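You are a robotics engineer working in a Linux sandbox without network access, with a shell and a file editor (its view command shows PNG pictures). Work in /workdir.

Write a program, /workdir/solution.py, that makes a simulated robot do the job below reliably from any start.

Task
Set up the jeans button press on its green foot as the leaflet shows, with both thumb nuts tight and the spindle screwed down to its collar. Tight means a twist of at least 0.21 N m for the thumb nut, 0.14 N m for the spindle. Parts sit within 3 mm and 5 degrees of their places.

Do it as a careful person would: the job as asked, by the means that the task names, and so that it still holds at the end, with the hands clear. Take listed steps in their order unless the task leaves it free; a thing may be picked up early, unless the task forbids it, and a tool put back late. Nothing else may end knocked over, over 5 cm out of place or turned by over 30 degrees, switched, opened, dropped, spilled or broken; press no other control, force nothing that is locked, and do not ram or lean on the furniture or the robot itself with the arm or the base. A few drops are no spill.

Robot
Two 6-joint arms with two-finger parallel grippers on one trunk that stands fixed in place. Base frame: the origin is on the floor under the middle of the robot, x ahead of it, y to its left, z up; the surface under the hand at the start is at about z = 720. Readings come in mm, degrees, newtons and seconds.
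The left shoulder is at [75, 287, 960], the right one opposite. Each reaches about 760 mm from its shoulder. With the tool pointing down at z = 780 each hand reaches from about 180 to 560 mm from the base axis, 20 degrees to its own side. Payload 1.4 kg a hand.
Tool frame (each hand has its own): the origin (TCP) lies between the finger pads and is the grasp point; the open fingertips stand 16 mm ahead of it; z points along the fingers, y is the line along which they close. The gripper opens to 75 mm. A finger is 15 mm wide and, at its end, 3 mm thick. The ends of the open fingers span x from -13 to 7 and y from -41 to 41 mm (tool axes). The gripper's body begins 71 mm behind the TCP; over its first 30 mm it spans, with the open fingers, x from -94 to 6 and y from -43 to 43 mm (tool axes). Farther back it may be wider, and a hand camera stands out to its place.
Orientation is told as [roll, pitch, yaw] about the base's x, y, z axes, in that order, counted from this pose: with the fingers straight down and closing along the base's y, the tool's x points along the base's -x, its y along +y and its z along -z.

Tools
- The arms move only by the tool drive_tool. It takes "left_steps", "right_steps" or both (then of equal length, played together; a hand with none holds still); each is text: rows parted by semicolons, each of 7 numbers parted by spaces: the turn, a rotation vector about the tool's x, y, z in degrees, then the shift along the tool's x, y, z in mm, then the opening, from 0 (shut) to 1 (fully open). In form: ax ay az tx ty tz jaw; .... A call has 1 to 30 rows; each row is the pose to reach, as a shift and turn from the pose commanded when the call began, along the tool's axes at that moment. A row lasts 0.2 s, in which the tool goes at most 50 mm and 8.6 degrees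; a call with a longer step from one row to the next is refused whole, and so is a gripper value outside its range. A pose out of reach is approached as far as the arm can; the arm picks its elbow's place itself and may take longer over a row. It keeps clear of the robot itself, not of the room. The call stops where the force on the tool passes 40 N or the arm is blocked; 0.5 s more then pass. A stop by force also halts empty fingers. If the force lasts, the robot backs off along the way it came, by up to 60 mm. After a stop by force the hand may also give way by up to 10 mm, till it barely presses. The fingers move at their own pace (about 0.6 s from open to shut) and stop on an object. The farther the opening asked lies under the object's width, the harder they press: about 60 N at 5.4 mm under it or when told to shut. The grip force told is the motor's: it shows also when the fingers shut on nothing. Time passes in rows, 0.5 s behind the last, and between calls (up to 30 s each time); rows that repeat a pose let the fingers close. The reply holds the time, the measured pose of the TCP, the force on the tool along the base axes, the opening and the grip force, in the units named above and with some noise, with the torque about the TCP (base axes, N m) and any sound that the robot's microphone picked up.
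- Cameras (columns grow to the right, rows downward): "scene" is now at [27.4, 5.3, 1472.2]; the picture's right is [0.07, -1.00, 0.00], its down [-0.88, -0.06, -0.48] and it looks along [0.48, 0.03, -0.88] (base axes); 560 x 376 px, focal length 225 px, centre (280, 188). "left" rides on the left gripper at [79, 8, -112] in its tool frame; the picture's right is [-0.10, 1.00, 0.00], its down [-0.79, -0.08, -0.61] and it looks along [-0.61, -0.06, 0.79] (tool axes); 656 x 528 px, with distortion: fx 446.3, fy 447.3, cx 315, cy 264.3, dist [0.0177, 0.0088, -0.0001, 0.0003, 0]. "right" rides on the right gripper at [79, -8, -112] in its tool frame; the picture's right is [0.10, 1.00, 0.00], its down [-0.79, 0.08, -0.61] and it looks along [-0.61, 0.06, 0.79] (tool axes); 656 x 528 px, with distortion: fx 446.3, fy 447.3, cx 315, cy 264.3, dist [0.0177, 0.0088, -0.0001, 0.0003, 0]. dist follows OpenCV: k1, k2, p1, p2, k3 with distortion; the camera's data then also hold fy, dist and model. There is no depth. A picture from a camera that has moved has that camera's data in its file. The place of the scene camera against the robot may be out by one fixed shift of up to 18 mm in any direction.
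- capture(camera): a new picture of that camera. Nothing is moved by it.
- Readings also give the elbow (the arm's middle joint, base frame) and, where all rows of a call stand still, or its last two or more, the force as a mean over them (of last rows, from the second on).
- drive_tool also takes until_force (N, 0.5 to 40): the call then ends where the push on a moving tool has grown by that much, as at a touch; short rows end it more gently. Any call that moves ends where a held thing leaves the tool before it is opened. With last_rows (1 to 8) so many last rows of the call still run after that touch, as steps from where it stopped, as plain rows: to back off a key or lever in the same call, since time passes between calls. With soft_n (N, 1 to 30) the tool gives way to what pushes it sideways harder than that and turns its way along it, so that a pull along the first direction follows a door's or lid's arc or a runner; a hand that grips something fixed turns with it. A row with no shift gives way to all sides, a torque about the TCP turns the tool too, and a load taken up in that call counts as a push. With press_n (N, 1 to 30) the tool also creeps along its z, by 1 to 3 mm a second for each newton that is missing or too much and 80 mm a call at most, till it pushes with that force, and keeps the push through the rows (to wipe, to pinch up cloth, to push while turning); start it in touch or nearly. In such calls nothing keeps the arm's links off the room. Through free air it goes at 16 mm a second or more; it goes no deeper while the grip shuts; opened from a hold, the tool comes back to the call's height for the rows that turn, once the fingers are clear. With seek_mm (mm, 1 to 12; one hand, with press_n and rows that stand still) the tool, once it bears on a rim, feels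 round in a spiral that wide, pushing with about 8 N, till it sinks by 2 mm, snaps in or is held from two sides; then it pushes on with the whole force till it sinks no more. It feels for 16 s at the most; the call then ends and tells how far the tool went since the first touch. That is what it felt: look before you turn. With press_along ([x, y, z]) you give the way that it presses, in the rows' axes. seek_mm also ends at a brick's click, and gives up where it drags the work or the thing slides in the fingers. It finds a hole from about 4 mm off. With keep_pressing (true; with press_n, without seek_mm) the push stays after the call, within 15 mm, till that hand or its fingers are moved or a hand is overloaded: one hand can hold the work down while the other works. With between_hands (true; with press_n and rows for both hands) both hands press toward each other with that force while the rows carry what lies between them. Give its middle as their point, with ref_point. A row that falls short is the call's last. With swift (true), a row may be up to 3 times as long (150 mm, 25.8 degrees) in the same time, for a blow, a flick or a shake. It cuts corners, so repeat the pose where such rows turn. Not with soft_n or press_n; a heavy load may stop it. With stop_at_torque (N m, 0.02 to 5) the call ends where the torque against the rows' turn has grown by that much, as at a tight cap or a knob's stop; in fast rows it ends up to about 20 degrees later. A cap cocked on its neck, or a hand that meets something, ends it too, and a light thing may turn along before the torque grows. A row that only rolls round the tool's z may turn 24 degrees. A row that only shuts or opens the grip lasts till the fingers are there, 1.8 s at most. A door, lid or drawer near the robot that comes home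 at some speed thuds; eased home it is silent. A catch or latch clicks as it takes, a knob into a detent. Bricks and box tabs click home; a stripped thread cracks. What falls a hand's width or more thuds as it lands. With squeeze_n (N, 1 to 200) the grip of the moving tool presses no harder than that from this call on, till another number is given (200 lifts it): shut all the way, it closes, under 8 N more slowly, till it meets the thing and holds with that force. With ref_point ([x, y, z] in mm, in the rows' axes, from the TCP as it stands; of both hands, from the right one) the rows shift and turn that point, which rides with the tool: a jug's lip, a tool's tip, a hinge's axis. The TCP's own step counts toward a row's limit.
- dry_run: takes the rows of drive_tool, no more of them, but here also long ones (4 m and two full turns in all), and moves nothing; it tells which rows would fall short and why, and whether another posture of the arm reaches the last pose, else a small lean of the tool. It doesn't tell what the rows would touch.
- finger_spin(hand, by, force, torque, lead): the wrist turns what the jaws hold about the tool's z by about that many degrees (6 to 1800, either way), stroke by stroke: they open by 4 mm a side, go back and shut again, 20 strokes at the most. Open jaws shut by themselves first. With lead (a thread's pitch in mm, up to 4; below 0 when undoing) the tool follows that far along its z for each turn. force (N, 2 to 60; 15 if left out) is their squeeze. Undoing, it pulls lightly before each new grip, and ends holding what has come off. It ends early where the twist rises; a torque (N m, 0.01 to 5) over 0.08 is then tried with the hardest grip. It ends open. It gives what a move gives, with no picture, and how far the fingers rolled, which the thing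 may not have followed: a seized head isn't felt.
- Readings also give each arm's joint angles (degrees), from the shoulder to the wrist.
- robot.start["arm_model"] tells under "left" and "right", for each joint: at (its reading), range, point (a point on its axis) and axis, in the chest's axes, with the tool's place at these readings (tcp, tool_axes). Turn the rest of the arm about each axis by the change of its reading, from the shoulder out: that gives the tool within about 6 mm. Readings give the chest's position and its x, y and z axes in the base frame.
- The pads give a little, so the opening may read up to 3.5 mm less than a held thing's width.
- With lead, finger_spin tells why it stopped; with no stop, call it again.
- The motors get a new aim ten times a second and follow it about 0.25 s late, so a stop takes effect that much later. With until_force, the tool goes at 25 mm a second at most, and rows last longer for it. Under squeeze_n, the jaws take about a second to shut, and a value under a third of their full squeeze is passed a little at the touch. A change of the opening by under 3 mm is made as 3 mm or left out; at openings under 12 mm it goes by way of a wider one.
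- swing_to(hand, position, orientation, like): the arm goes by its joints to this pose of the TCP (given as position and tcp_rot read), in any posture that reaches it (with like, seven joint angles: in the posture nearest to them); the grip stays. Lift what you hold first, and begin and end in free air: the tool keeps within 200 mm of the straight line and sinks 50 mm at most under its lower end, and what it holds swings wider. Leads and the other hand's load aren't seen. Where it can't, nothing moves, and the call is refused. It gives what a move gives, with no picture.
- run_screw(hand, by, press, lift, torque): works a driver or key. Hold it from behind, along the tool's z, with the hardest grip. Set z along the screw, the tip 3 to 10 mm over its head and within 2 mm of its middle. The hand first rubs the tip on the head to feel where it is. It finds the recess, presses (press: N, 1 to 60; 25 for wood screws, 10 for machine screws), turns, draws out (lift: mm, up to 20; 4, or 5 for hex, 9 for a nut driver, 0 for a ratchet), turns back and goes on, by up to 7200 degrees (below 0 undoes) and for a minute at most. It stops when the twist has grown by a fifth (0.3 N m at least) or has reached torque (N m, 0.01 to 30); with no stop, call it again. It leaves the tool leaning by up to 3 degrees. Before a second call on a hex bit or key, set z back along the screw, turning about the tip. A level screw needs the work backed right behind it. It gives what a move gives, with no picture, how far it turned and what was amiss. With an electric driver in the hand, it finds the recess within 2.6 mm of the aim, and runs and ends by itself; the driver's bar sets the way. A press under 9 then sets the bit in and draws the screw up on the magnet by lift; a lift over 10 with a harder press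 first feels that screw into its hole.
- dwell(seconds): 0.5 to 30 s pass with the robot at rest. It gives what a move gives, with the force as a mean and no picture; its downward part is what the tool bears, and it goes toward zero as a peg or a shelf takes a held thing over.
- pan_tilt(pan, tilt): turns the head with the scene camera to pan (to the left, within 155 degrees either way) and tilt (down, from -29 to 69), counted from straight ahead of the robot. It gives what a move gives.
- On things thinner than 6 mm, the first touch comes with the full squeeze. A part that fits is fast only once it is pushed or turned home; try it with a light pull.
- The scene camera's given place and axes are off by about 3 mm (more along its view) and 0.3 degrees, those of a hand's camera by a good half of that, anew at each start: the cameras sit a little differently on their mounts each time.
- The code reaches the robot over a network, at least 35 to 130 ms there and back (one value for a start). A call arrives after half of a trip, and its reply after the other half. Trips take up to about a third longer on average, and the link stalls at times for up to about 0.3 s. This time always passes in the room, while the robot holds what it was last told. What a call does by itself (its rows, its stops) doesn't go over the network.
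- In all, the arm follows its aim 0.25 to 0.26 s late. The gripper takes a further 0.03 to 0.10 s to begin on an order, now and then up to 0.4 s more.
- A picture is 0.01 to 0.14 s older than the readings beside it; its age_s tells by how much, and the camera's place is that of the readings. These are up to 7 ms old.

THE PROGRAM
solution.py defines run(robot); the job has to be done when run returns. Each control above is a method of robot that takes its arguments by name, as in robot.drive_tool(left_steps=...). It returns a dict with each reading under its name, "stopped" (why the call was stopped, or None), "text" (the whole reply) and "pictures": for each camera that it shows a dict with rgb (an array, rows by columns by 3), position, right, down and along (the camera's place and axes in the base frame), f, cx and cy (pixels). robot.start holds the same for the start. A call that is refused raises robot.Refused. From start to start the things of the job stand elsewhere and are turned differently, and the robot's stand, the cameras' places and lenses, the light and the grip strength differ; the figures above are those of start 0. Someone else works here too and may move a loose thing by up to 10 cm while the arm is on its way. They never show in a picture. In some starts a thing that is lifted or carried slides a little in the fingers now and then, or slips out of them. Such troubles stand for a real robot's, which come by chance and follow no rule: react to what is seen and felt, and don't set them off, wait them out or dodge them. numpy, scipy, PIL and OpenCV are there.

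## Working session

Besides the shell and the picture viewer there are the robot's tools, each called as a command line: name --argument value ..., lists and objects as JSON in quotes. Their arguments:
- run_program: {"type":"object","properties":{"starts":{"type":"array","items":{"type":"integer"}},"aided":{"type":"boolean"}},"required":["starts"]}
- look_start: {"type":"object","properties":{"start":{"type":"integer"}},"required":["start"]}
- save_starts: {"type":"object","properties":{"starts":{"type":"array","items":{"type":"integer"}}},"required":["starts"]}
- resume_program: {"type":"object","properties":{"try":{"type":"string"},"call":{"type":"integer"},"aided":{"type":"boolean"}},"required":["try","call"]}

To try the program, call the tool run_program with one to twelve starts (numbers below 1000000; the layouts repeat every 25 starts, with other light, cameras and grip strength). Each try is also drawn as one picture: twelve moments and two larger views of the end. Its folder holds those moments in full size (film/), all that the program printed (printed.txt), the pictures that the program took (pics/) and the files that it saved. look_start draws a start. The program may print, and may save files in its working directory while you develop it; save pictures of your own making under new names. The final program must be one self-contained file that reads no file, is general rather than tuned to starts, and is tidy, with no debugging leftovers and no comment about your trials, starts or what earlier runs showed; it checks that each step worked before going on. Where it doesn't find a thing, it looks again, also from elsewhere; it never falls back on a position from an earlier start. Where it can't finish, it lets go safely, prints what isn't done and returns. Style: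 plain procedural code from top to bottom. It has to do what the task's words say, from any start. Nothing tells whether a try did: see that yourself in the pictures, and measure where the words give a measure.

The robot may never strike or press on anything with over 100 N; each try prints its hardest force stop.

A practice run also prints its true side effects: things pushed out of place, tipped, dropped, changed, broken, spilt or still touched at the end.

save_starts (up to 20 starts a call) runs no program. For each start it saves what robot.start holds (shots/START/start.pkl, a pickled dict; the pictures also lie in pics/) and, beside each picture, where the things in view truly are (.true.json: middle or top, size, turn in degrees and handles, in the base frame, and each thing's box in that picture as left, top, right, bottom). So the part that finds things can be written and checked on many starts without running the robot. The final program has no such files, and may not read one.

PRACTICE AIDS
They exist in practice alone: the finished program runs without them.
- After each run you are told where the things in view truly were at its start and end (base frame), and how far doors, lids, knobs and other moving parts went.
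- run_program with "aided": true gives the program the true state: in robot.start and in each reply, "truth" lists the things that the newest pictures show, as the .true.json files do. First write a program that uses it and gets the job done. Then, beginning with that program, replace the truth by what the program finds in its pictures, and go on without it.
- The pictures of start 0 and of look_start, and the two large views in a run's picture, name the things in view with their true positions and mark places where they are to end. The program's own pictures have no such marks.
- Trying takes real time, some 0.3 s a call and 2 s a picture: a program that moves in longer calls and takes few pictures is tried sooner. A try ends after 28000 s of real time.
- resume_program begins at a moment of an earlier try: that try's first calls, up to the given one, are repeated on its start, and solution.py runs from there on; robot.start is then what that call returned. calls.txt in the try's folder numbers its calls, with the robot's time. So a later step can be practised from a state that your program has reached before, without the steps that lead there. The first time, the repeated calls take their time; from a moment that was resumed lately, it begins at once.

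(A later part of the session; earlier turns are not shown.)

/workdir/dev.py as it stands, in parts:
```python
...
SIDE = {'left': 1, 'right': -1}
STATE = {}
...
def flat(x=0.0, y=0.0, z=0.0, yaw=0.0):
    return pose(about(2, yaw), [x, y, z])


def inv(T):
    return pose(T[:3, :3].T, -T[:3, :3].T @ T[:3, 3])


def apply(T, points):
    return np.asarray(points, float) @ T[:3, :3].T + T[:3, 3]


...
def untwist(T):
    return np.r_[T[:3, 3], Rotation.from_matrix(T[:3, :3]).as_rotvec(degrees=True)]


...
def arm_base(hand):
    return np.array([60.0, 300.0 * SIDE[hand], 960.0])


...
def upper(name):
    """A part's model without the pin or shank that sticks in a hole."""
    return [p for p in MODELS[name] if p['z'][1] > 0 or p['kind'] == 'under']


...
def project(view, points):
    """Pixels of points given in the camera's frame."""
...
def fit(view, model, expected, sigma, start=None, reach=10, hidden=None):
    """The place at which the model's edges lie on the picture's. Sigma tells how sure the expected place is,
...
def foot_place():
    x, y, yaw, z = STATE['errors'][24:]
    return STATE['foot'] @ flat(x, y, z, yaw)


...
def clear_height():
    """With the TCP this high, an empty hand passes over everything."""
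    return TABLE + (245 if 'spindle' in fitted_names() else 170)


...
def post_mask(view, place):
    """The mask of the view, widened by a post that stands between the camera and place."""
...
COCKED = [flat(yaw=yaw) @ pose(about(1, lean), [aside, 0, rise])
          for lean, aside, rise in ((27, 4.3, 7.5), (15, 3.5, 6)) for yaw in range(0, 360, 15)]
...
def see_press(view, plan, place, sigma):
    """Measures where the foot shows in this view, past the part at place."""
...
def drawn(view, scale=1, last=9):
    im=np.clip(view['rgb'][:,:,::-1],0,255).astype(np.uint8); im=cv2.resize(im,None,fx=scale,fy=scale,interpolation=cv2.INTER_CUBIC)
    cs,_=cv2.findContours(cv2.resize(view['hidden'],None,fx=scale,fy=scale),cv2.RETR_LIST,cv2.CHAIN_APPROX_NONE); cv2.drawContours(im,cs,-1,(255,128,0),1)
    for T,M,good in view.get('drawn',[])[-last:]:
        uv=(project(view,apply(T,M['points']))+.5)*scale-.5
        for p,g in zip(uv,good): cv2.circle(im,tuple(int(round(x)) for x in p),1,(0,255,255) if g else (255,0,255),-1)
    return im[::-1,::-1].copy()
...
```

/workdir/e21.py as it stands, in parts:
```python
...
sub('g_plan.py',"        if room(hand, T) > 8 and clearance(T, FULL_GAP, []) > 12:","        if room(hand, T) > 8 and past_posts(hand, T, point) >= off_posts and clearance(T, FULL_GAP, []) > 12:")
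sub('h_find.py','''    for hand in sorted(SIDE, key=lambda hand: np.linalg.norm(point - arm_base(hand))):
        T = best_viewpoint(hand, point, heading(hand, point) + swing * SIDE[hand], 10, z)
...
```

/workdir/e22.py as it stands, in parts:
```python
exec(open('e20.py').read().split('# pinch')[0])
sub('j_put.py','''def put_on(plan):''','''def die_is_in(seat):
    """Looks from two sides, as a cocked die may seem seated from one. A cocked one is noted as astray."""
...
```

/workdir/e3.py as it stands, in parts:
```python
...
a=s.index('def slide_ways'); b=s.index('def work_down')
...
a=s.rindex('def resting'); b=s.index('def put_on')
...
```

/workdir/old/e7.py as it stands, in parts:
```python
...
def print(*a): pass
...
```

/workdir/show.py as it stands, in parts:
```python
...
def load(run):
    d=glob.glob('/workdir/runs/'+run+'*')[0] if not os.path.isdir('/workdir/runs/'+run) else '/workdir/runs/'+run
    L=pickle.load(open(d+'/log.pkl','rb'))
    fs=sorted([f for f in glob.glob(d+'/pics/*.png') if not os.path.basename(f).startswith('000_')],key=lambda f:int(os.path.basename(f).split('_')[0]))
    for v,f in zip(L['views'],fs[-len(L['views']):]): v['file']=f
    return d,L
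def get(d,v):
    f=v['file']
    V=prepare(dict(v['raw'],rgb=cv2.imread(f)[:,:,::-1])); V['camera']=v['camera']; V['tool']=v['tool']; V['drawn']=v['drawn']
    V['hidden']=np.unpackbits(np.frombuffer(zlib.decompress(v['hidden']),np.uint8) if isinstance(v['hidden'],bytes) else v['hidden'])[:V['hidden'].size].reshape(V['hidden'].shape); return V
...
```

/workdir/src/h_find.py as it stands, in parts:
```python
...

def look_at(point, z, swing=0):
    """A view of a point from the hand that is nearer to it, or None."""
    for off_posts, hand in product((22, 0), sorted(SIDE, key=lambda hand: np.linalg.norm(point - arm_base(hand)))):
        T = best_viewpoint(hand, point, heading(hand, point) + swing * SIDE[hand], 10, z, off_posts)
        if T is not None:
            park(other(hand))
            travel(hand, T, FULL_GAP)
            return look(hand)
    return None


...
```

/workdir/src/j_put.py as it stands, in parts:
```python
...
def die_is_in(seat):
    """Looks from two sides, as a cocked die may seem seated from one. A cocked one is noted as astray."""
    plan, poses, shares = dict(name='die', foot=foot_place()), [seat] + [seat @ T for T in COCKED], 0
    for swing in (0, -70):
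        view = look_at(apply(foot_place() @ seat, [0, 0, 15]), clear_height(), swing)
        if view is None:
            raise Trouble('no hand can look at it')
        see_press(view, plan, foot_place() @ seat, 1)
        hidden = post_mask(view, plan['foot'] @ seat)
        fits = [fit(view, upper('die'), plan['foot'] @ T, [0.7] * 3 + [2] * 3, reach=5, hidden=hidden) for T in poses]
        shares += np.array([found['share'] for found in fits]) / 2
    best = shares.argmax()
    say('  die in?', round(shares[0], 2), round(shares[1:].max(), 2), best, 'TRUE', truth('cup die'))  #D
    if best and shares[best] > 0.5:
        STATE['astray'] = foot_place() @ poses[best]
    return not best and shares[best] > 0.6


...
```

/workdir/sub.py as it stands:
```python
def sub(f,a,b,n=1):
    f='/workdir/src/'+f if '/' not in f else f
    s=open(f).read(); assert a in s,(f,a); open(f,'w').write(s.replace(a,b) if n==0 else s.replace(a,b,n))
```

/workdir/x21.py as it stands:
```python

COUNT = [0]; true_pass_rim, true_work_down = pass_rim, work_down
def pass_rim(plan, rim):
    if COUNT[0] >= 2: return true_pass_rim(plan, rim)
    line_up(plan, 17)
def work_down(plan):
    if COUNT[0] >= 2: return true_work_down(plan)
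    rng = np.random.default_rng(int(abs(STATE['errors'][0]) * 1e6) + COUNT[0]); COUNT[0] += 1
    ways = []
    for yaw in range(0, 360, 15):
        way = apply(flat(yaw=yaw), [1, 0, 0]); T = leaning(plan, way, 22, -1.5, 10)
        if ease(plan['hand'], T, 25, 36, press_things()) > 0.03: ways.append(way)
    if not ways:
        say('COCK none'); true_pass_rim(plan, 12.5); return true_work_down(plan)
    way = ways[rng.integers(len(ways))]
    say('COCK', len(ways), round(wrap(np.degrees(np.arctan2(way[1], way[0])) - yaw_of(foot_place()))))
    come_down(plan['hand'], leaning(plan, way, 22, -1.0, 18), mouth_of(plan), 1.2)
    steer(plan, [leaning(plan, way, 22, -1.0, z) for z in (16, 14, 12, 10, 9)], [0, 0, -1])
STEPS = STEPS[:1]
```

run_program --starts '[100,101,103,105,106,110,114,119,120,121,123,124]' --aided true

```text
start 100: the program ran to its end; ended at 156 s after 102 calls; force stops 0; side effects: none; picture: runs/063_start100/film.png
truly, at the start (base frame, mm): cup die middle [437.0, -98.0, 756.0], turned -97.0 degrees; punch plate middle [431.0, 342.0, 743.0], turned -79.0 degrees; bridge middle [257.0, 10.0, 733.0], turned 108.0 degrees; spring sleeve middle [541.0, 149.0, 738.0], turned 28.0 degrees; spring sleeve middle [396.0, 216.0, 738.0], turned -64.0 degrees; thumb nut middle [375.0, -266.0, 728.0], turned -21.0 degrees; thumb nut middle [299.0, -253.0, 728.0], turned 111.0 degrees; spindle middle [426.0, -183.0, 765.0], turned -97.0 degrees; die block middle [431.0, -143.0, 738.0], turned -97.0 degrees; scrap tray middle [417.0, -425.0, 737.0], turned -90.0 degrees; plate rest middle [431.0, 342.0, 731.0], turned -79.0 degrees
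truly, at the end (base frame, mm): cup die middle [417.0, 50.0, 742.0], turned -130.0 degrees; punch plate middle [431.0, 342.0, 743.0], turned -79.0 degrees; bridge middle [257.0, 10.0, 733.0], turned 108.0 degrees; spring sleeve middle [541.0, 149.0, 738.0], turned 28.0 degrees; spring sleeve middle [396.0, 216.0, 738.0], turned -64.0 degrees; thumb nut middle [375.0, -266.0, 728.0], turned -21.0 degrees; thumb nut middle [299.0, -253.0, 728.0], turned 111.0 degrees; spindle middle [426.0, -183.0, 765.0], turned -97.0 degrees; plate rest middle [431.0, 342.0, 731.0], turned -79.0 degrees; scrap tray middle [417.0, -425.0, 737.0], turned -90.0 degrees; clamp nut middle [407.0, -650.0, 869.0], turned -90.0 degrees; grader lid middle [407.0, -650.0, 844.0], turned -90.0 degrees; red sieve middle [407.0, -650.0, 822.0], turned -90.0 degrees; die block middle [431.0, -143.0, 738.0], turned -97.0 degrees; cracked sieve middle [407.0, -650.0, 801.0], turned -90.0 degrees
The press is set up.

start 101: the program ran to its end; ended at 153 s after 97 calls; force stops 0; side effects: none; picture: runs/063_start101/film.png
truly, at the start (base frame, mm): cup die middle [566.0, -102.0, 756.0], turned -106.0 degrees; punch plate middle [549.0, 328.0, 743.0], turned -84.0 degrees; bridge middle [343.0, 193.0, 733.0], turned 101.0 degrees; spring sleeve middle [374.0, 60.0, 738.0], turned -5.0 degrees; thumb nut middle [379.0, -48.0, 728.0], turned -180.0 degrees; thumb nut middle [561.0, 152.0, 728.0], turned 73.0 degrees; spindle middle [542.0, -184.0, 765.0], turned -106.0 degrees; clamp nut middle [457.0, -600.0, 869.0], turned -90.0 degrees; grader lid middle [457.0, -600.0, 844.0], turned -90.0 degrees; red sieve middle [457.0, -600.0, 822.0], turned -90.0 degrees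; cracked sieve middle [457.0, -600.0, 801.0], turned -90.0 degrees; scrap tray middle [467.0, -375.0, 737.0], turned -90.0 degrees; blue sieve middle [457.0, -600.0, 780.0], turned -90.0 degrees; green sieve middle [457.0, -600.0, 759.0], turned -90.0 degrees; grader base middle [457.0, -600.0, 795.0], turned -90.0 degrees; plate rest middle [549.0, 328.0, 731.0], turned -84.0 degrees
truly, at the end (base frame, mm): cup die middle [467.0, 100.0, 742.0], turned -74.0 degrees; punch plate middle [549.0, 328.0, 743.0], turned -84.0 degrees; bridge middle [343.0, 193.0, 733.0], turned 101.0 degrees; spring sleeve middle [652.0, 336.0, 738.0], turned 149.0 degrees; spring sleeve middle [374.0, 60.0, 738.0], turned -5.0 degrees; thumb nut middle [379.0, -48.0, 728.0], turned -180.0 degrees; thumb nut middle [561.0, 152.0, 728.0], turned 73.0 degrees; spindle middle [542.0, -182.0, 765.0], turned -105.0 degrees; clamp nut middle [457.0, -600.0, 869.0], turned -90.0 degrees; grader lid middle [457.0, -600.0, 844.0], turned -90.0 degrees; scrap tray middle [467.0, -375.0, 737.0], turned -90.0 degrees; red sieve middle [457.0, -600.0, 822.0], turned -90.0 degrees; cracked sieve middle [457.0, -600.0, 801.0], turned -90.0 degrees; plate rest middle [549.0, 328.0, 731.0], turned -84.0 degrees; blue sieve middle [457.0, -600.0, 780.0], turned -90.0 degrees
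The press is set up.

start 103: the program ran to its end; ended at 164 s after 103 calls; force stops 0; side effects: none; picture: runs/063_start103/film.png
truly, at the start (base frame, mm): cup die middle [541.0, -169.0, 756.0], turned -78.0 degrees; punch plate middle [575.0, 249.0, 743.0], turned -82.0 degrees; bridge middle [446.0, 279.0, 733.0], turned -40.0 degrees; spring sleeve middle [432.0, 173.0, 738.0], turned -99.0 degrees; thumb nut middle [626.0, 65.0, 728.0], turned 127.0 degrees; thumb nut middle [450.0, 87.0, 728.0], turned -9.0 degrees; spindle middle [559.0, -253.0, 765.0], turned -78.0 degrees; plate rest middle [575.0, 249.0, 731.0], turned -82.0 degrees; die block middle [550.0, -213.0, 738.0], turned -78.0 degrees
truly, at the end (base frame, mm): cup die middle [517.0, 50.0, 742.0], turned -90.0 degrees; punch plate middle [575.0, 249.0, 743.0], turned -82.0 degrees; bridge middle [446.0, 279.0, 733.0], turned -40.0 degrees; spring sleeve middle [683.0, 282.0, 738.0], turned 0.0 degrees; spring sleeve middle [432.0, 173.0, 738.0], turned -99.0 degrees; thumb nut middle [626.0, 65.0, 728.0], turned 127.0 degrees; thumb nut middle [450.0, 87.0, 728.0], turned -9.0 degrees; spindle middle [558.0, -253.0, 765.0], turned -77.0 degrees; scrap tray middle [517.0, -425.0, 737.0], turned -90.0 degrees; die block middle [549.0, -214.0, 738.0], turned -77.0 degrees; grader lid middle [507.0, -650.0, 844.0], turned -90.0 degrees
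The press is set up.

start 105: the program ran to its end; ended at 126 s after 86 calls; force stops 0; side effects: none; picture: runs/063_start105/film.png
truly, at the start (base frame, mm): cup die middle [541.0, -212.0, 756.0], turned -140.0 degrees; punch plate middle [659.0, 85.0, 743.0], turned -136.0 degrees; bridge middle [624.0, -86.0, 733.0], turned 100.0 degrees; spring sleeve middle [281.0, -52.0, 738.0], turned -177.0 degrees; spring sleeve middle [521.0, 145.0, 738.0], turned 57.0 degrees; thumb nut middle [440.0, 38.0, 728.0], turned 11.0 degrees; thumb nut middle [346.0, 5.0, 728.0], turned 6.0 degrees; spindle middle [476.0, -266.0, 765.0], turned -140.0 degrees; die block middle [507.0, -240.0, 738.0], turned -140.0 degrees; scrap tray middle [136.0, -383.0, 737.0], turned -135.0 degrees
truly, at the end (base frame, mm): cup die middle [472.0, -48.0, 742.0], turned 166.0 degrees; punch plate middle [659.0, 85.0, 743.0], turned -136.0 degrees; bridge middle [624.0, -86.0, 733.0], turned 100.0 degrees; spring sleeve middle [281.0, -52.0, 738.0], turned -177.0 degrees; spring sleeve middle [521.0, 145.0, 738.0], turned 57.0 degrees; thumb nut middle [440.0, 38.0, 728.0], turned 11.0 degrees; thumb nut middle [346.0, 5.0, 728.0], turned 6.0 degrees; spindle middle [474.0, -267.0, 765.0], turned -140.0 degrees; scrap tray middle [136.0, -383.0, 737.0], turned -135.0 degrees; die block middle [505.0, -241.0, 738.0], turned -140.0 degrees
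The press is set up.

start 106: the program ran to its end; ended at 153 s after 100 calls; force stops 0; side effects: none; picture: runs/063_start106/film.png
truly, at the start (base frame, mm): cup die middle [519.0, -196.0, 756.0], turned -78.0 degrees; punch plate middle [690.0, 260.0, 743.0], turned -89.0 degrees; bridge middle [463.0, 402.0, 733.0], turned -80.0 degrees; spring sleeve middle [423.0, 282.0, 738.0], turned -63.0 degrees; spring sleeve middle [410.0, 22.0, 738.0], turned 10.0 degrees; thumb nut middle [412.0, 149.0, 728.0], turned -139.0 degrees; thumb nut middle [649.0, 21.0, 728.0], turned -150.0 degrees; spindle middle [536.0, -279.0, 765.0], turned -78.0 degrees; die block middle [528.0, -240.0, 738.0], turned -78.0 degrees
truly, at the end (base frame, mm): cup die middle [518.0, 50.0, 742.0], turned -32.0 degrees; punch plate middle [690.0, 260.0, 743.0], turned -89.0 degrees; bridge middle [463.0, 402.0, 733.0], turned -80.0 degrees; spring sleeve middle [423.0, 282.0, 738.0], turned -63.0 degrees; spring sleeve middle [410.0, 22.0, 738.0], turned 10.0 degrees; thumb nut middle [412.0, 149.0, 728.0], turned -139.0 degrees; thumb nut middle [649.0, 21.0, 728.0], turned -150.0 degrees; spindle middle [535.0, -276.0, 765.0], turned -78.0 degrees; scrap tray middle [517.0, -425.0, 737.0], turned -90.0 degrees; clamp nut middle [507.0, -650.0, 869.0], turned -90.0 degrees; die block middle [527.0, -237.0, 738.0], turned -78.0 degrees; grader lid middle [507.0, -650.0, 844.0], turned -90.0 degrees
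The press is set up.

start 110: the program ran to its end; ended at 156 s after 102 calls; force stops 0; side effects: none; picture: runs/063_start110/film.png
truly, at the start (base frame, mm): cup die middle [477.0, -129.0, 756.0], turned -62.0 degrees; punch plate middle [663.0, 233.0, 743.0], turned -73.0 degrees; bridge middle [406.0, 205.0, 733.0], turned 104.0 degrees; spring sleeve middle [440.0, 6.0, 738.0], turned -71.0 degrees; thumb nut middle [613.0, -82.0, 728.0], turned -149.0 degrees; thumb nut middle [560.0, -292.0, 728.0], turned 20.0 degrees; spindle middle [517.0, -204.0, 765.0], turned -62.0 degrees; grader lid middle [507.0, -650.0, 844.0], turned -90.0 degrees; red sieve middle [507.0, -650.0, 822.0], turned -90.0 degrees; cracked sieve middle [507.0, -650.0, 801.0], turned -90.0 degrees; scrap tray middle [517.0, -425.0, 737.0], turned -90.0 degrees; blue sieve middle [507.0, -650.0, 780.0], turned -90.0 degrees; green sieve middle [507.0, -650.0, 759.0], turned -90.0 degrees; grader base middle [507.0, -650.0, 795.0], turned -90.0 degrees; die block middle [498.0, -169.0, 738.0], turned -62.0 degrees
truly, at the end (base frame, mm): cup die middle [517.0, 50.0, 742.0], turned -20.0 degrees; punch plate middle [663.0, 233.0, 743.0], turned -73.0 degrees; bridge middle [406.0, 205.0, 733.0], turned 104.0 degrees; spring sleeve middle [440.0, 6.0, 738.0], turned -71.0 degrees; spring sleeve middle [522.0, 267.0, 738.0], turned -87.0 degrees; thumb nut middle [613.0, -82.0, 728.0], turned -149.0 degrees; thumb nut middle [560.0, -292.0, 728.0], turned 20.0 degrees; spindle middle [516.0, -203.0, 765.0], turned -62.0 degrees; clamp nut middle [507.0, -650.0, 869.0], turned -90.0 degrees; scrap tray middle [517.0, -425.0, 737.0], turned -90.0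 degrees; grader lid middle [507.0, -650.0, 844.0], turned -90.0 degrees; die block middle [497.0, -168.0, 738.0], turned -62.0 degrees
The press is set up.

start 114: the program ran to its end; ended at 125 s after 86 calls; force stops 0; side effects: none; picture: runs/063_start114/film.png
truly, at the start (base frame, mm): cup die middle [440.0, -306.0, 756.0], turned -110.0 degrees; punch plate middle [617.0, 0.0, 743.0], turned -148.0 degrees; bridge middle [535.0, 81.0, 733.0], turned 62.0 degrees; spring sleeve middle [674.0, -120.0, 738.0], turned 168.0 degrees; spring sleeve middle [570.0, 223.0, 738.0], turned -18.0 degrees; thumb nut middle [349.0, -8.0, 728.0], turned 148.0 degrees; thumb nut middle [400.0, -80.0, 728.0], turned 176.0 degrees; spindle middle [411.0, -386.0, 765.0], turned -110.0 degrees; die block middle [425.0, -349.0, 738.0], turned -110.0 degrees; scrap tray middle [136.0, -454.0, 737.0], turned -135.0 degrees; plate rest middle [617.0, 0.0, 731.0], turned -148.0 degrees
truly, at the end (base frame, mm): cup die middle [472.0, -118.0, 742.0], turned -154.0 degrees; punch plate middle [617.0, 0.0, 743.0], turned -148.0 degrees; bridge middle [535.0, 81.0, 733.0], turned 62.0 degrees; spring sleeve middle [674.0, -120.0, 738.0], turned 168.0 degrees; spring sleeve middle [570.0, 223.0, 738.0], turned -18.0 degrees; thumb nut middle [349.0, -8.0, 728.0], turned 148.0 degrees; thumb nut middle [400.0, -80.0, 728.0], turned 176.0 degrees; spindle middle [411.0, -386.0, 765.0], turned -110.0 degrees; die block middle [425.0, -348.0, 738.0], turned -110.0 degrees; scrap tray middle [136.0, -454.0, 737.0], turned -135.0 degrees
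The press is set up.

start 119: the program ran to its end; ended at 126 s after 86 calls; force stops 0; side effects: none; picture: runs/063_start119/film.png
truly, at the start (base frame, mm): cup die middle [399.0, -35.0, 756.0], turned -79.0 degrees; punch plate middle [631.0, 272.0, 743.0], turned -89.0 degrees; bridge middle [428.0, 392.0, 733.0], turned -134.0 degrees; spring sleeve middle [369.0, 210.0, 738.0], turned -168.0 degrees; spring sleeve middle [319.0, 349.0, 738.0], turned -88.0 degrees; thumb nut middle [564.0, 67.0, 728.0], turned -119.0 degrees; thumb nut middle [530.0, -120.0, 728.0], turned 167.0 degrees; spindle middle [415.0, -119.0, 765.0], turned -79.0 degrees; die block middle [408.0, -80.0, 738.0], turned -79.0 degrees; plate rest middle [631.0, 272.0, 731.0], turned -89.0 degrees
truly, at the end (base frame, mm): cup die middle [467.0, 100.0, 742.0], turned -30.0 degrees; punch plate middle [631.0, 272.0, 743.0], turned -89.0 degrees; bridge middle [428.0, 392.0, 733.0], turned -134.0 degrees; spring sleeve middle [369.0, 210.0, 738.0], turned -168.0 degrees; spring sleeve middle [319.0, 349.0, 738.0], turned -88.0 degrees; thumb nut middle [564.0, 67.0, 728.0], turned -119.0 degrees; thumb nut middle [530.0, -120.0, 728.0], turned 167.0 degrees; spindle middle [415.0, -119.0, 765.0], turned -79.0 degrees; clamp nut middle [457.0, -600.0, 869.0], turned -90.0 degrees; scrap tray middle [467.0, -375.0, 737.0], turned -90.0 degrees; grader lid middle [457.0, -600.0, 844.0], turned -90.0 degrees; red sieve middle [457.0, -600.0, 822.0], turned -90.0 degrees; cracked sieve middle [457.0, -600.0, 801.0], turned -90.0 degrees; blue sieve middle [457.0, -600.0, 780.0], turned -90.0 degrees; die block middle [407.0, -79.0, 738.0], turned -79.0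 degrees
The press is set up.

start 120: the program ran to its end; ended at 150 s after 104 calls; force stops 0; side effects: none; picture: runs/063_start120/film.png
truly, at the start (base frame, mm): cup die middle [651.0, -124.0, 756.0], turned -68.0 degrees; punch plate middle [668.0, 276.0, 743.0], turned -55.0 degrees; bridge middle [429.0, 257.0, 733.0], turned -163.0 degrees; spring sleeve middle [428.0, 118.0, 738.0], turned -118.0 degrees; spring sleeve middle [361.0, 329.0, 738.0], turned 70.0 degrees; thumb nut middle [450.0, -50.0, 728.0], turned -122.0 degrees; thumb nut middle [518.0, -103.0, 728.0], turned -105.0 degrees; spindle middle [684.0, -203.0, 765.0], turned -68.0 degrees; clamp nut middle [507.0, -650.0, 869.0], turned -90.0 degrees; grader lid middle [507.0, -650.0, 844.0], turned -90.0 degrees; scrap tray middle [517.0, -425.0, 737.0], turned -90.0 degrees; red sieve middle [507.0, -650.0, 822.0], turned -90.0 degrees; cracked sieve middle [507.0, -650.0, 801.0], turned -90.0 degrees; blue sieve middle [507.0, -650.0, 780.0], turned -90.0 degrees; green sieve middle [507.0, -650.0, 759.0], turned -90.0 degrees; grader base middle [507.0, -650.0, 795.0], turned -90.0 degrees
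truly, at the end (base frame, mm): cup die middle [517.0, 49.0, 742.0], turned -78.0 degrees; punch plate middle [668.0, 276.0, 743.0], turned -55.0 degrees; bridge middle [429.0, 257.0, 733.0], turned -163.0 degrees; spring sleeve middle [428.0, 118.0, 738.0], turned -118.0 degrees; spring sleeve middle [361.0, 329.0, 738.0], turned 70.0 degrees; thumb nut middle [450.0, -50.0, 728.0], turned -122.0 degrees; thumb nut middle [518.0, -103.0, 728.0], turned -105.0 degrees; spindle middle [682.0, -202.0, 765.0], turned -66.0 degrees; clamp nut middle [507.0, -650.0, 869.0], turned -90.0 degrees; scrap tray middle [517.0, -425.0, 737.0], turned -90.0 degrees
The press is set up.

start 121: the program ran to its end; ended at 161 s after 104 calls; force stops 0; side effects: none; picture: runs/063_start121/film.png
truly, at the start (base frame, mm): cup die middle [501.0, -78.0, 756.0], turned -76.0 degrees; punch plate middle [413.0, 347.0, 743.0], turned -58.0 degrees; bridge middle [547.0, 197.0, 733.0], turned 162.0 degrees; spring sleeve middle [516.0, 57.0, 738.0], turned -145.0 degrees; spring sleeve middle [429.0, -73.0, 738.0], turned 118.0 degrees; thumb nut middle [322.0, -116.0, 728.0], turned 0.0 degrees; thumb nut middle [606.0, 3.0, 728.0], turned 35.0 degrees; spindle middle [522.0, -160.0, 765.0], turned -76.0 degrees; clamp nut middle [407.0, -600.0, 869.0], turned -90.0 degrees; grader lid middle [407.0, -600.0, 844.0], turned -90.0 degrees; red sieve middle [407.0, -600.0, 822.0], turned -90.0 degrees; cracked sieve middle [407.0, -600.0, 801.0], turned -90.0 degrees; blue sieve middle [407.0, -600.0, 780.0], turned -90.0 degrees; scrap tray middle [417.0, -375.0, 737.0], turned -90.0 degrees; green sieve middle [407.0, -600.0, 759.0], turned -90.0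 degrees; grader base middle [407.0, -600.0, 795.0], turned -90.0 degrees
truly, at the end (base frame, mm): cup die middle [417.0, 100.0, 742.0], turned -100.0 degrees; punch plate middle [413.0, 347.0, 743.0], turned -58.0 degrees; bridge middle [547.0, 197.0, 733.0], turned 162.0 degrees; spring sleeve middle [516.0, 57.0, 738.0], turned -145.0 degrees; spring sleeve middle [429.0, -73.0, 738.0], turned 118.0 degrees; thumb nut middle [322.0, -116.0, 728.0], turned 0.0 degrees; thumb nut middle [606.0, 3.0, 728.0], turned 35.0 degrees; spindle middle [520.0, -162.0, 765.0], turned -74.0 degrees; clamp nut middle [407.0, -600.0, 869.0], turned -90.0 degrees; grader lid middle [407.0, -600.0, 844.0], turned -90.0 degrees; scrap tray middle [417.0, -375.0, 737.0], turned -90.0 degrees; plate rest middle [413.0, 347.0, 731.0], turned -58.0 degrees; red sieve middle [407.0, -600.0, 822.0], turned -90.0 degrees; cracked sieve middle [407.0, -600.0, 801.0], turned -90.0 degrees; blue sieve middle [407.0, -600.0, 780.0], turned -90.0 degrees; green sieve middle [407.0, -600.0, 759.0], turned -90.0 degrees
The press is set up.

start 123: the program ran to its end; ended at 131 s after 87 calls; force stops 0; side effects: none; picture: runs/063_start123/film.png
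truly, at the start (base frame, mm): cup die middle [439.0, -239.0, 756.0], turned -124.0 degrees; punch plate middle [692.0, 27.0, 743.0], turned -145.0 degrees; bridge middle [613.0, 163.0, 733.0], turned 175.0 degrees; spring sleeve middle [393.0, 112.0, 738.0], turned 95.0 degrees; spring sleeve middle [513.0, 90.0, 738.0], turned 2.0 degrees; thumb nut middle [596.0, -113.0, 728.0], turned 51.0 degrees; thumb nut middle [364.0, -43.0, 728.0], turned -96.0 degrees; spindle middle [391.0, -309.0, 765.0], turned -124.0 degrees; die block middle [414.0, -276.0, 738.0], turned -124.0 degrees; scrap tray middle [136.0, -383.0, 737.0], turned -135.0 degrees
truly, at the end (base frame, mm): cup die middle [472.0, -47.0, 742.0], turned 175.0 degrees; punch plate middle [692.0, 27.0, 743.0], turned -145.0 degrees; bridge middle [613.0, 163.0, 733.0], turned 175.0 degrees; spring sleeve middle [393.0, 112.0, 738.0], turned 95.0 degrees; spring sleeve middle [513.0, 90.0, 738.0], turned 2.0 degrees; thumb nut middle [596.0, -113.0, 728.0], turned 51.0 degrees; thumb nut middle [364.0, -43.0, 728.0], turned -96.0 degrees; spindle middle [391.0, -309.0, 765.0], turned -124.0 degrees; die block middle [414.0, -276.0, 738.0], turned -124.0 degrees; scrap tray middle [136.0, -383.0, 737.0], turned -135.0 degrees
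The press is set up.

start 124: the program ran to its end; ended at 127 s after 87 calls; force stops 0; side effects: none; picture: runs/063_start124/film.png
truly, at the start (base frame, mm): cup die middle [371.0, -341.0, 756.0], turned -133.0 degrees; punch plate middle [752.0, -54.0, 743.0], turned -172.0 degrees; bridge middle [451.0, 99.0, 733.0], turned -158.0 degrees; spring sleeve middle [756.0, 102.0, 738.0], turned 6.0 degrees; spring sleeve middle [624.0, -82.0, 738.0], turned -149.0 degrees; thumb nut middle [364.0, -91.0, 728.0], turned -78.0 degrees; thumb nut middle [493.0, -235.0, 728.0], turned 40.0 degrees; spindle middle [313.0, -404.0, 765.0], turned -133.0 degrees; die block middle [340.0, -374.0, 738.0], turned -133.0 degrees; leaflet middle [633.0, -374.0, 853.0], turned -141.0 degrees; scrap tray middle [136.0, -454.0, 737.0], turned -135.0 degrees
truly, at the end (base frame, mm): cup die middle [472.0, -118.0, 742.0], turned 155.0 degrees; punch plate middle [752.0, -54.0, 743.0], turned -172.0 degrees; bridge middle [451.0, 99.0, 733.0], turned -158.0 degrees; spring sleeve middle [756.0, 102.0, 738.0], turned 6.0 degrees; spring sleeve middle [624.0, -82.0, 738.0], turned -149.0 degrees; thumb nut middle [364.0, -91.0, 728.0], turned -78.0 degrees; thumb nut middle [493.0, -235.0, 728.0], turned 40.0 degrees; spindle middle [313.0, -404.0, 765.0], turned -133.0 degrees; die block middle [340.0, -374.0, 738.0], turned -133.0 degrees; scrap tray middle [136.0, -454.0, 737.0], turned -135.0 degrees; leaflet middle [633.0, -374.0, 853.0], turned -141.0 degrees
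The press is set up.
```

```bash
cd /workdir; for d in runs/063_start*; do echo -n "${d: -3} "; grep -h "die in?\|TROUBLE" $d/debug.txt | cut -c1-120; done
```

```text
100 [100 151]   die in? 0.73 0.5 0 TRUE [([417.0, 50.0, 742.0], -130.0, 0)]
101 [95 147]   die in? 0.76 0.45 0 TRUE [([467.0, 100.0, 742.0], -74.0, 0)]
103 [101 159]   die in? 0.86 0.74 0 TRUE [([517.0, 50.0, 742.0], -90.0, 0)]
105 [84 122]   die in? 0.84 0.52 0 TRUE [([472.0, -48.0, 742.0], 166.0, 0)]
106 [98 149]   die in? 0.83 0.69 0 TRUE [([518.0, 50.0, 742.0], -32.0, 0)]
110 [100 152]   die in? 0.86 0.8 0 TRUE [([517.0, 50.0, 742.0], -20.0, 0)]
114 [84 120]   die in? 0.88 0.5 0 TRUE [([472.0, -118.0, 742.0], -154.0, 0)]
119 [84 122]   die in? 0.86 0.78 0 TRUE [([467.0, 100.0, 742.0], -30.0, 0)]
120 [102 146]   die in? 0.84 0.75 0 TRUE [([517.0, 49.0, 742.0], -78.0, 0)]
121 [102 156]   die in? 0.62 0.41 0 TRUE [([417.0, 100.0, 742.0], -100.0, 0)]
123 [85 127]   die in? 0.89 0.57 0 TRUE [([472.0, -47.0, 742.0], 175.0, 0)]
124 [85 122]   die in? 0.86 0.5 0 TRUE [([472.0, -118.0, 742.0], 155.0, 0)]
```

```bash
cd /workdir; cat > t_die3.py <<'E'
from show import *
import dev,re
dev.say=lambda *a:None
ims=[]
for s in sys.argv[1:]:
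    d,L=load(s); STATE.clear(); STATE.update(L['state']); STATE['fitted']=[]
    c=int(re.findall(r'\[(\d+) \d+\]   die in',open(d+'/debug.txt').read())[-1])
    vs=[v for v in L['views'] if v['call']<=c and v['hand']!='scene'][-2:]
    for v in vs:
        V=get(d,v); plan=dict(name='die',foot=foot_place()); seat=flat(z=22)
        see_press(V,plan,foot_place()@seat,1); hid=post_mask(V,plan['foot']@seat); V['drawn']=[]
        f=fit(V,upper('die'),plan['foot']@seat,[.7]*3+[2]*3,reach=5,hidden=hid); V['hidden']=hid
        im=drawn(V,3)[::-1,::-1]; u,w=(project(V,apply(inv(V['camera'])@plan['foot'],[(0,0,30)]))[0]*3).astype(int)
        im=im[w-150:w+150,u-150:u+150][::-1,::-1].copy(); cv2.putText(im,'%s %.2f %d'%(s[-3:],f['share'],f['good']),(5,20),0,0.6,(0,0,255),2); ims.append(im)
        g=max((fit(V,upper('die'),plan['foot']@seat@T,[.7]*3+[2]*3,reach=5,hidden=hid) for T in COCKED),key=lambda f:f['share'])
        print(s,round(f['share'],2),untwist(inv(plan['foot']@seat)@f['place']),'cocked',round(g['share'],2),untwist(inv(plan['foot']@seat)@g['place']))
cv2.imwrite('v/a.png',np.vstack([np.hstack(ims[i:i+4]) for i in range(0,len(ims),4)]))
E
python3 t_die3.py 063_start121 063_start110 063_start100 063_start119
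```

```text
063_start121 0.84 [ 0.5 -0.2 -0.1 -0.8 -0.8 -0. ] cocked 0.75 [  2.1   2.3   8.4 -12.4  23.   58.8]
063_start121 0.4 [ 0.5 -0.1 -0.2  0.2  0.6  0. ] cocked 0.52 [  3.   -1.9   8.    9.   25.8 -43.8]
063_start110 0.88 [ 0.1 -0.1  0.1 -0.5  0.2 -0. ] cocked 0.8 [ 1.5  2.3  6.4 -7.2 13.  45. ]
063_start110 0.83 [ 0.2 -0.2  0.2 -0.5  0.6 -0. ] cocked 0.84 [ 2.5  1.1  6.3 -3.5 14.1 15.1]
063_start100 0.9 [ 0.2 -0.3  0.2 -0.8 -0.3 -0. ] cocked 0.8 [ 2.   1.7  6.4 -6.3 13.6 59.5]
063_start100 0.55 [ 0.3 -0.3 -0.1  0.8  0.2 -0. ] cocked 0.69 [  2.6  -1.3   6.4   3.1  14.2 -29.7]
063_start119 0.89 [ 0.4 -0.1  0.1 -0.6  0.2 -0. ] cocked 0.78 [  1.8   2.5   8.5 -12.8  22.2  59.1]
063_start119 0.84 [ 0.5 -0.2  0.2 -0.4  0.6 -0. ] cocked 0.82 [ 2.7  1.1  6.3 -3.8 14.2 29.8]
```

View /workdir/v/a.png

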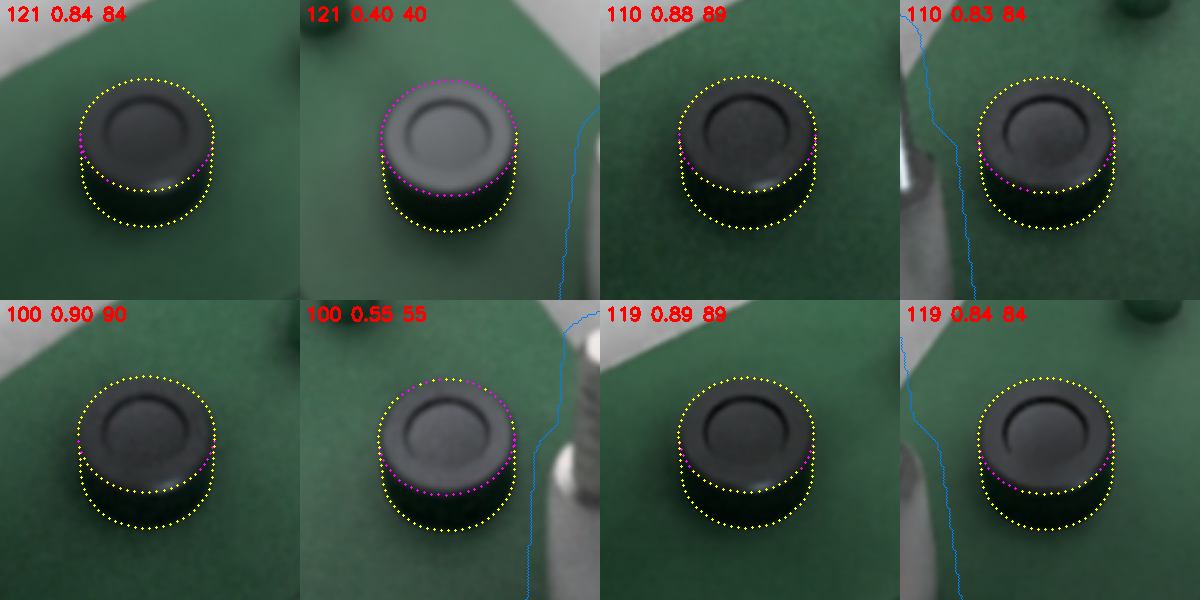

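```bash
cd /workdir; cat > e24.py <<'E'
from sub import sub
sub('h_find.py','''def look_at(point, z, swing=0):
    """A view of a point from the hand that is nearer to it, or None."""
    for off_posts, hand in product((22, 0), sorted(SIDE, key=lambda hand: np.linalg.norm(point - arm_base(hand)))):''','''def look_at(point, z, swing=0, hands=SIDE):
    """A view of a point from the hand that is nearer to it, or None."""
    for off_posts, hand in product((22, 0), sorted(hands, key=lambda hand: np.linalg.norm(point - arm_base(hand)))):''')
sub('j_put.py','''    for swing in (0, -70):
        view = look_at(apply(foot_place() @ seat, [0, 0, 15]), clear_height(), swing)
''','''    point = apply(foot_place() @ seat, [0, 0, 15])
    for hand in sorted(SIDE, key=parked):
        view = look_at(point, clear_height(), hands=[hand]) or look_at(point, clear_height(), -70)
''')
E
python3 e24.py; python3 build.py x21.py
```

```text
2317 lines
```

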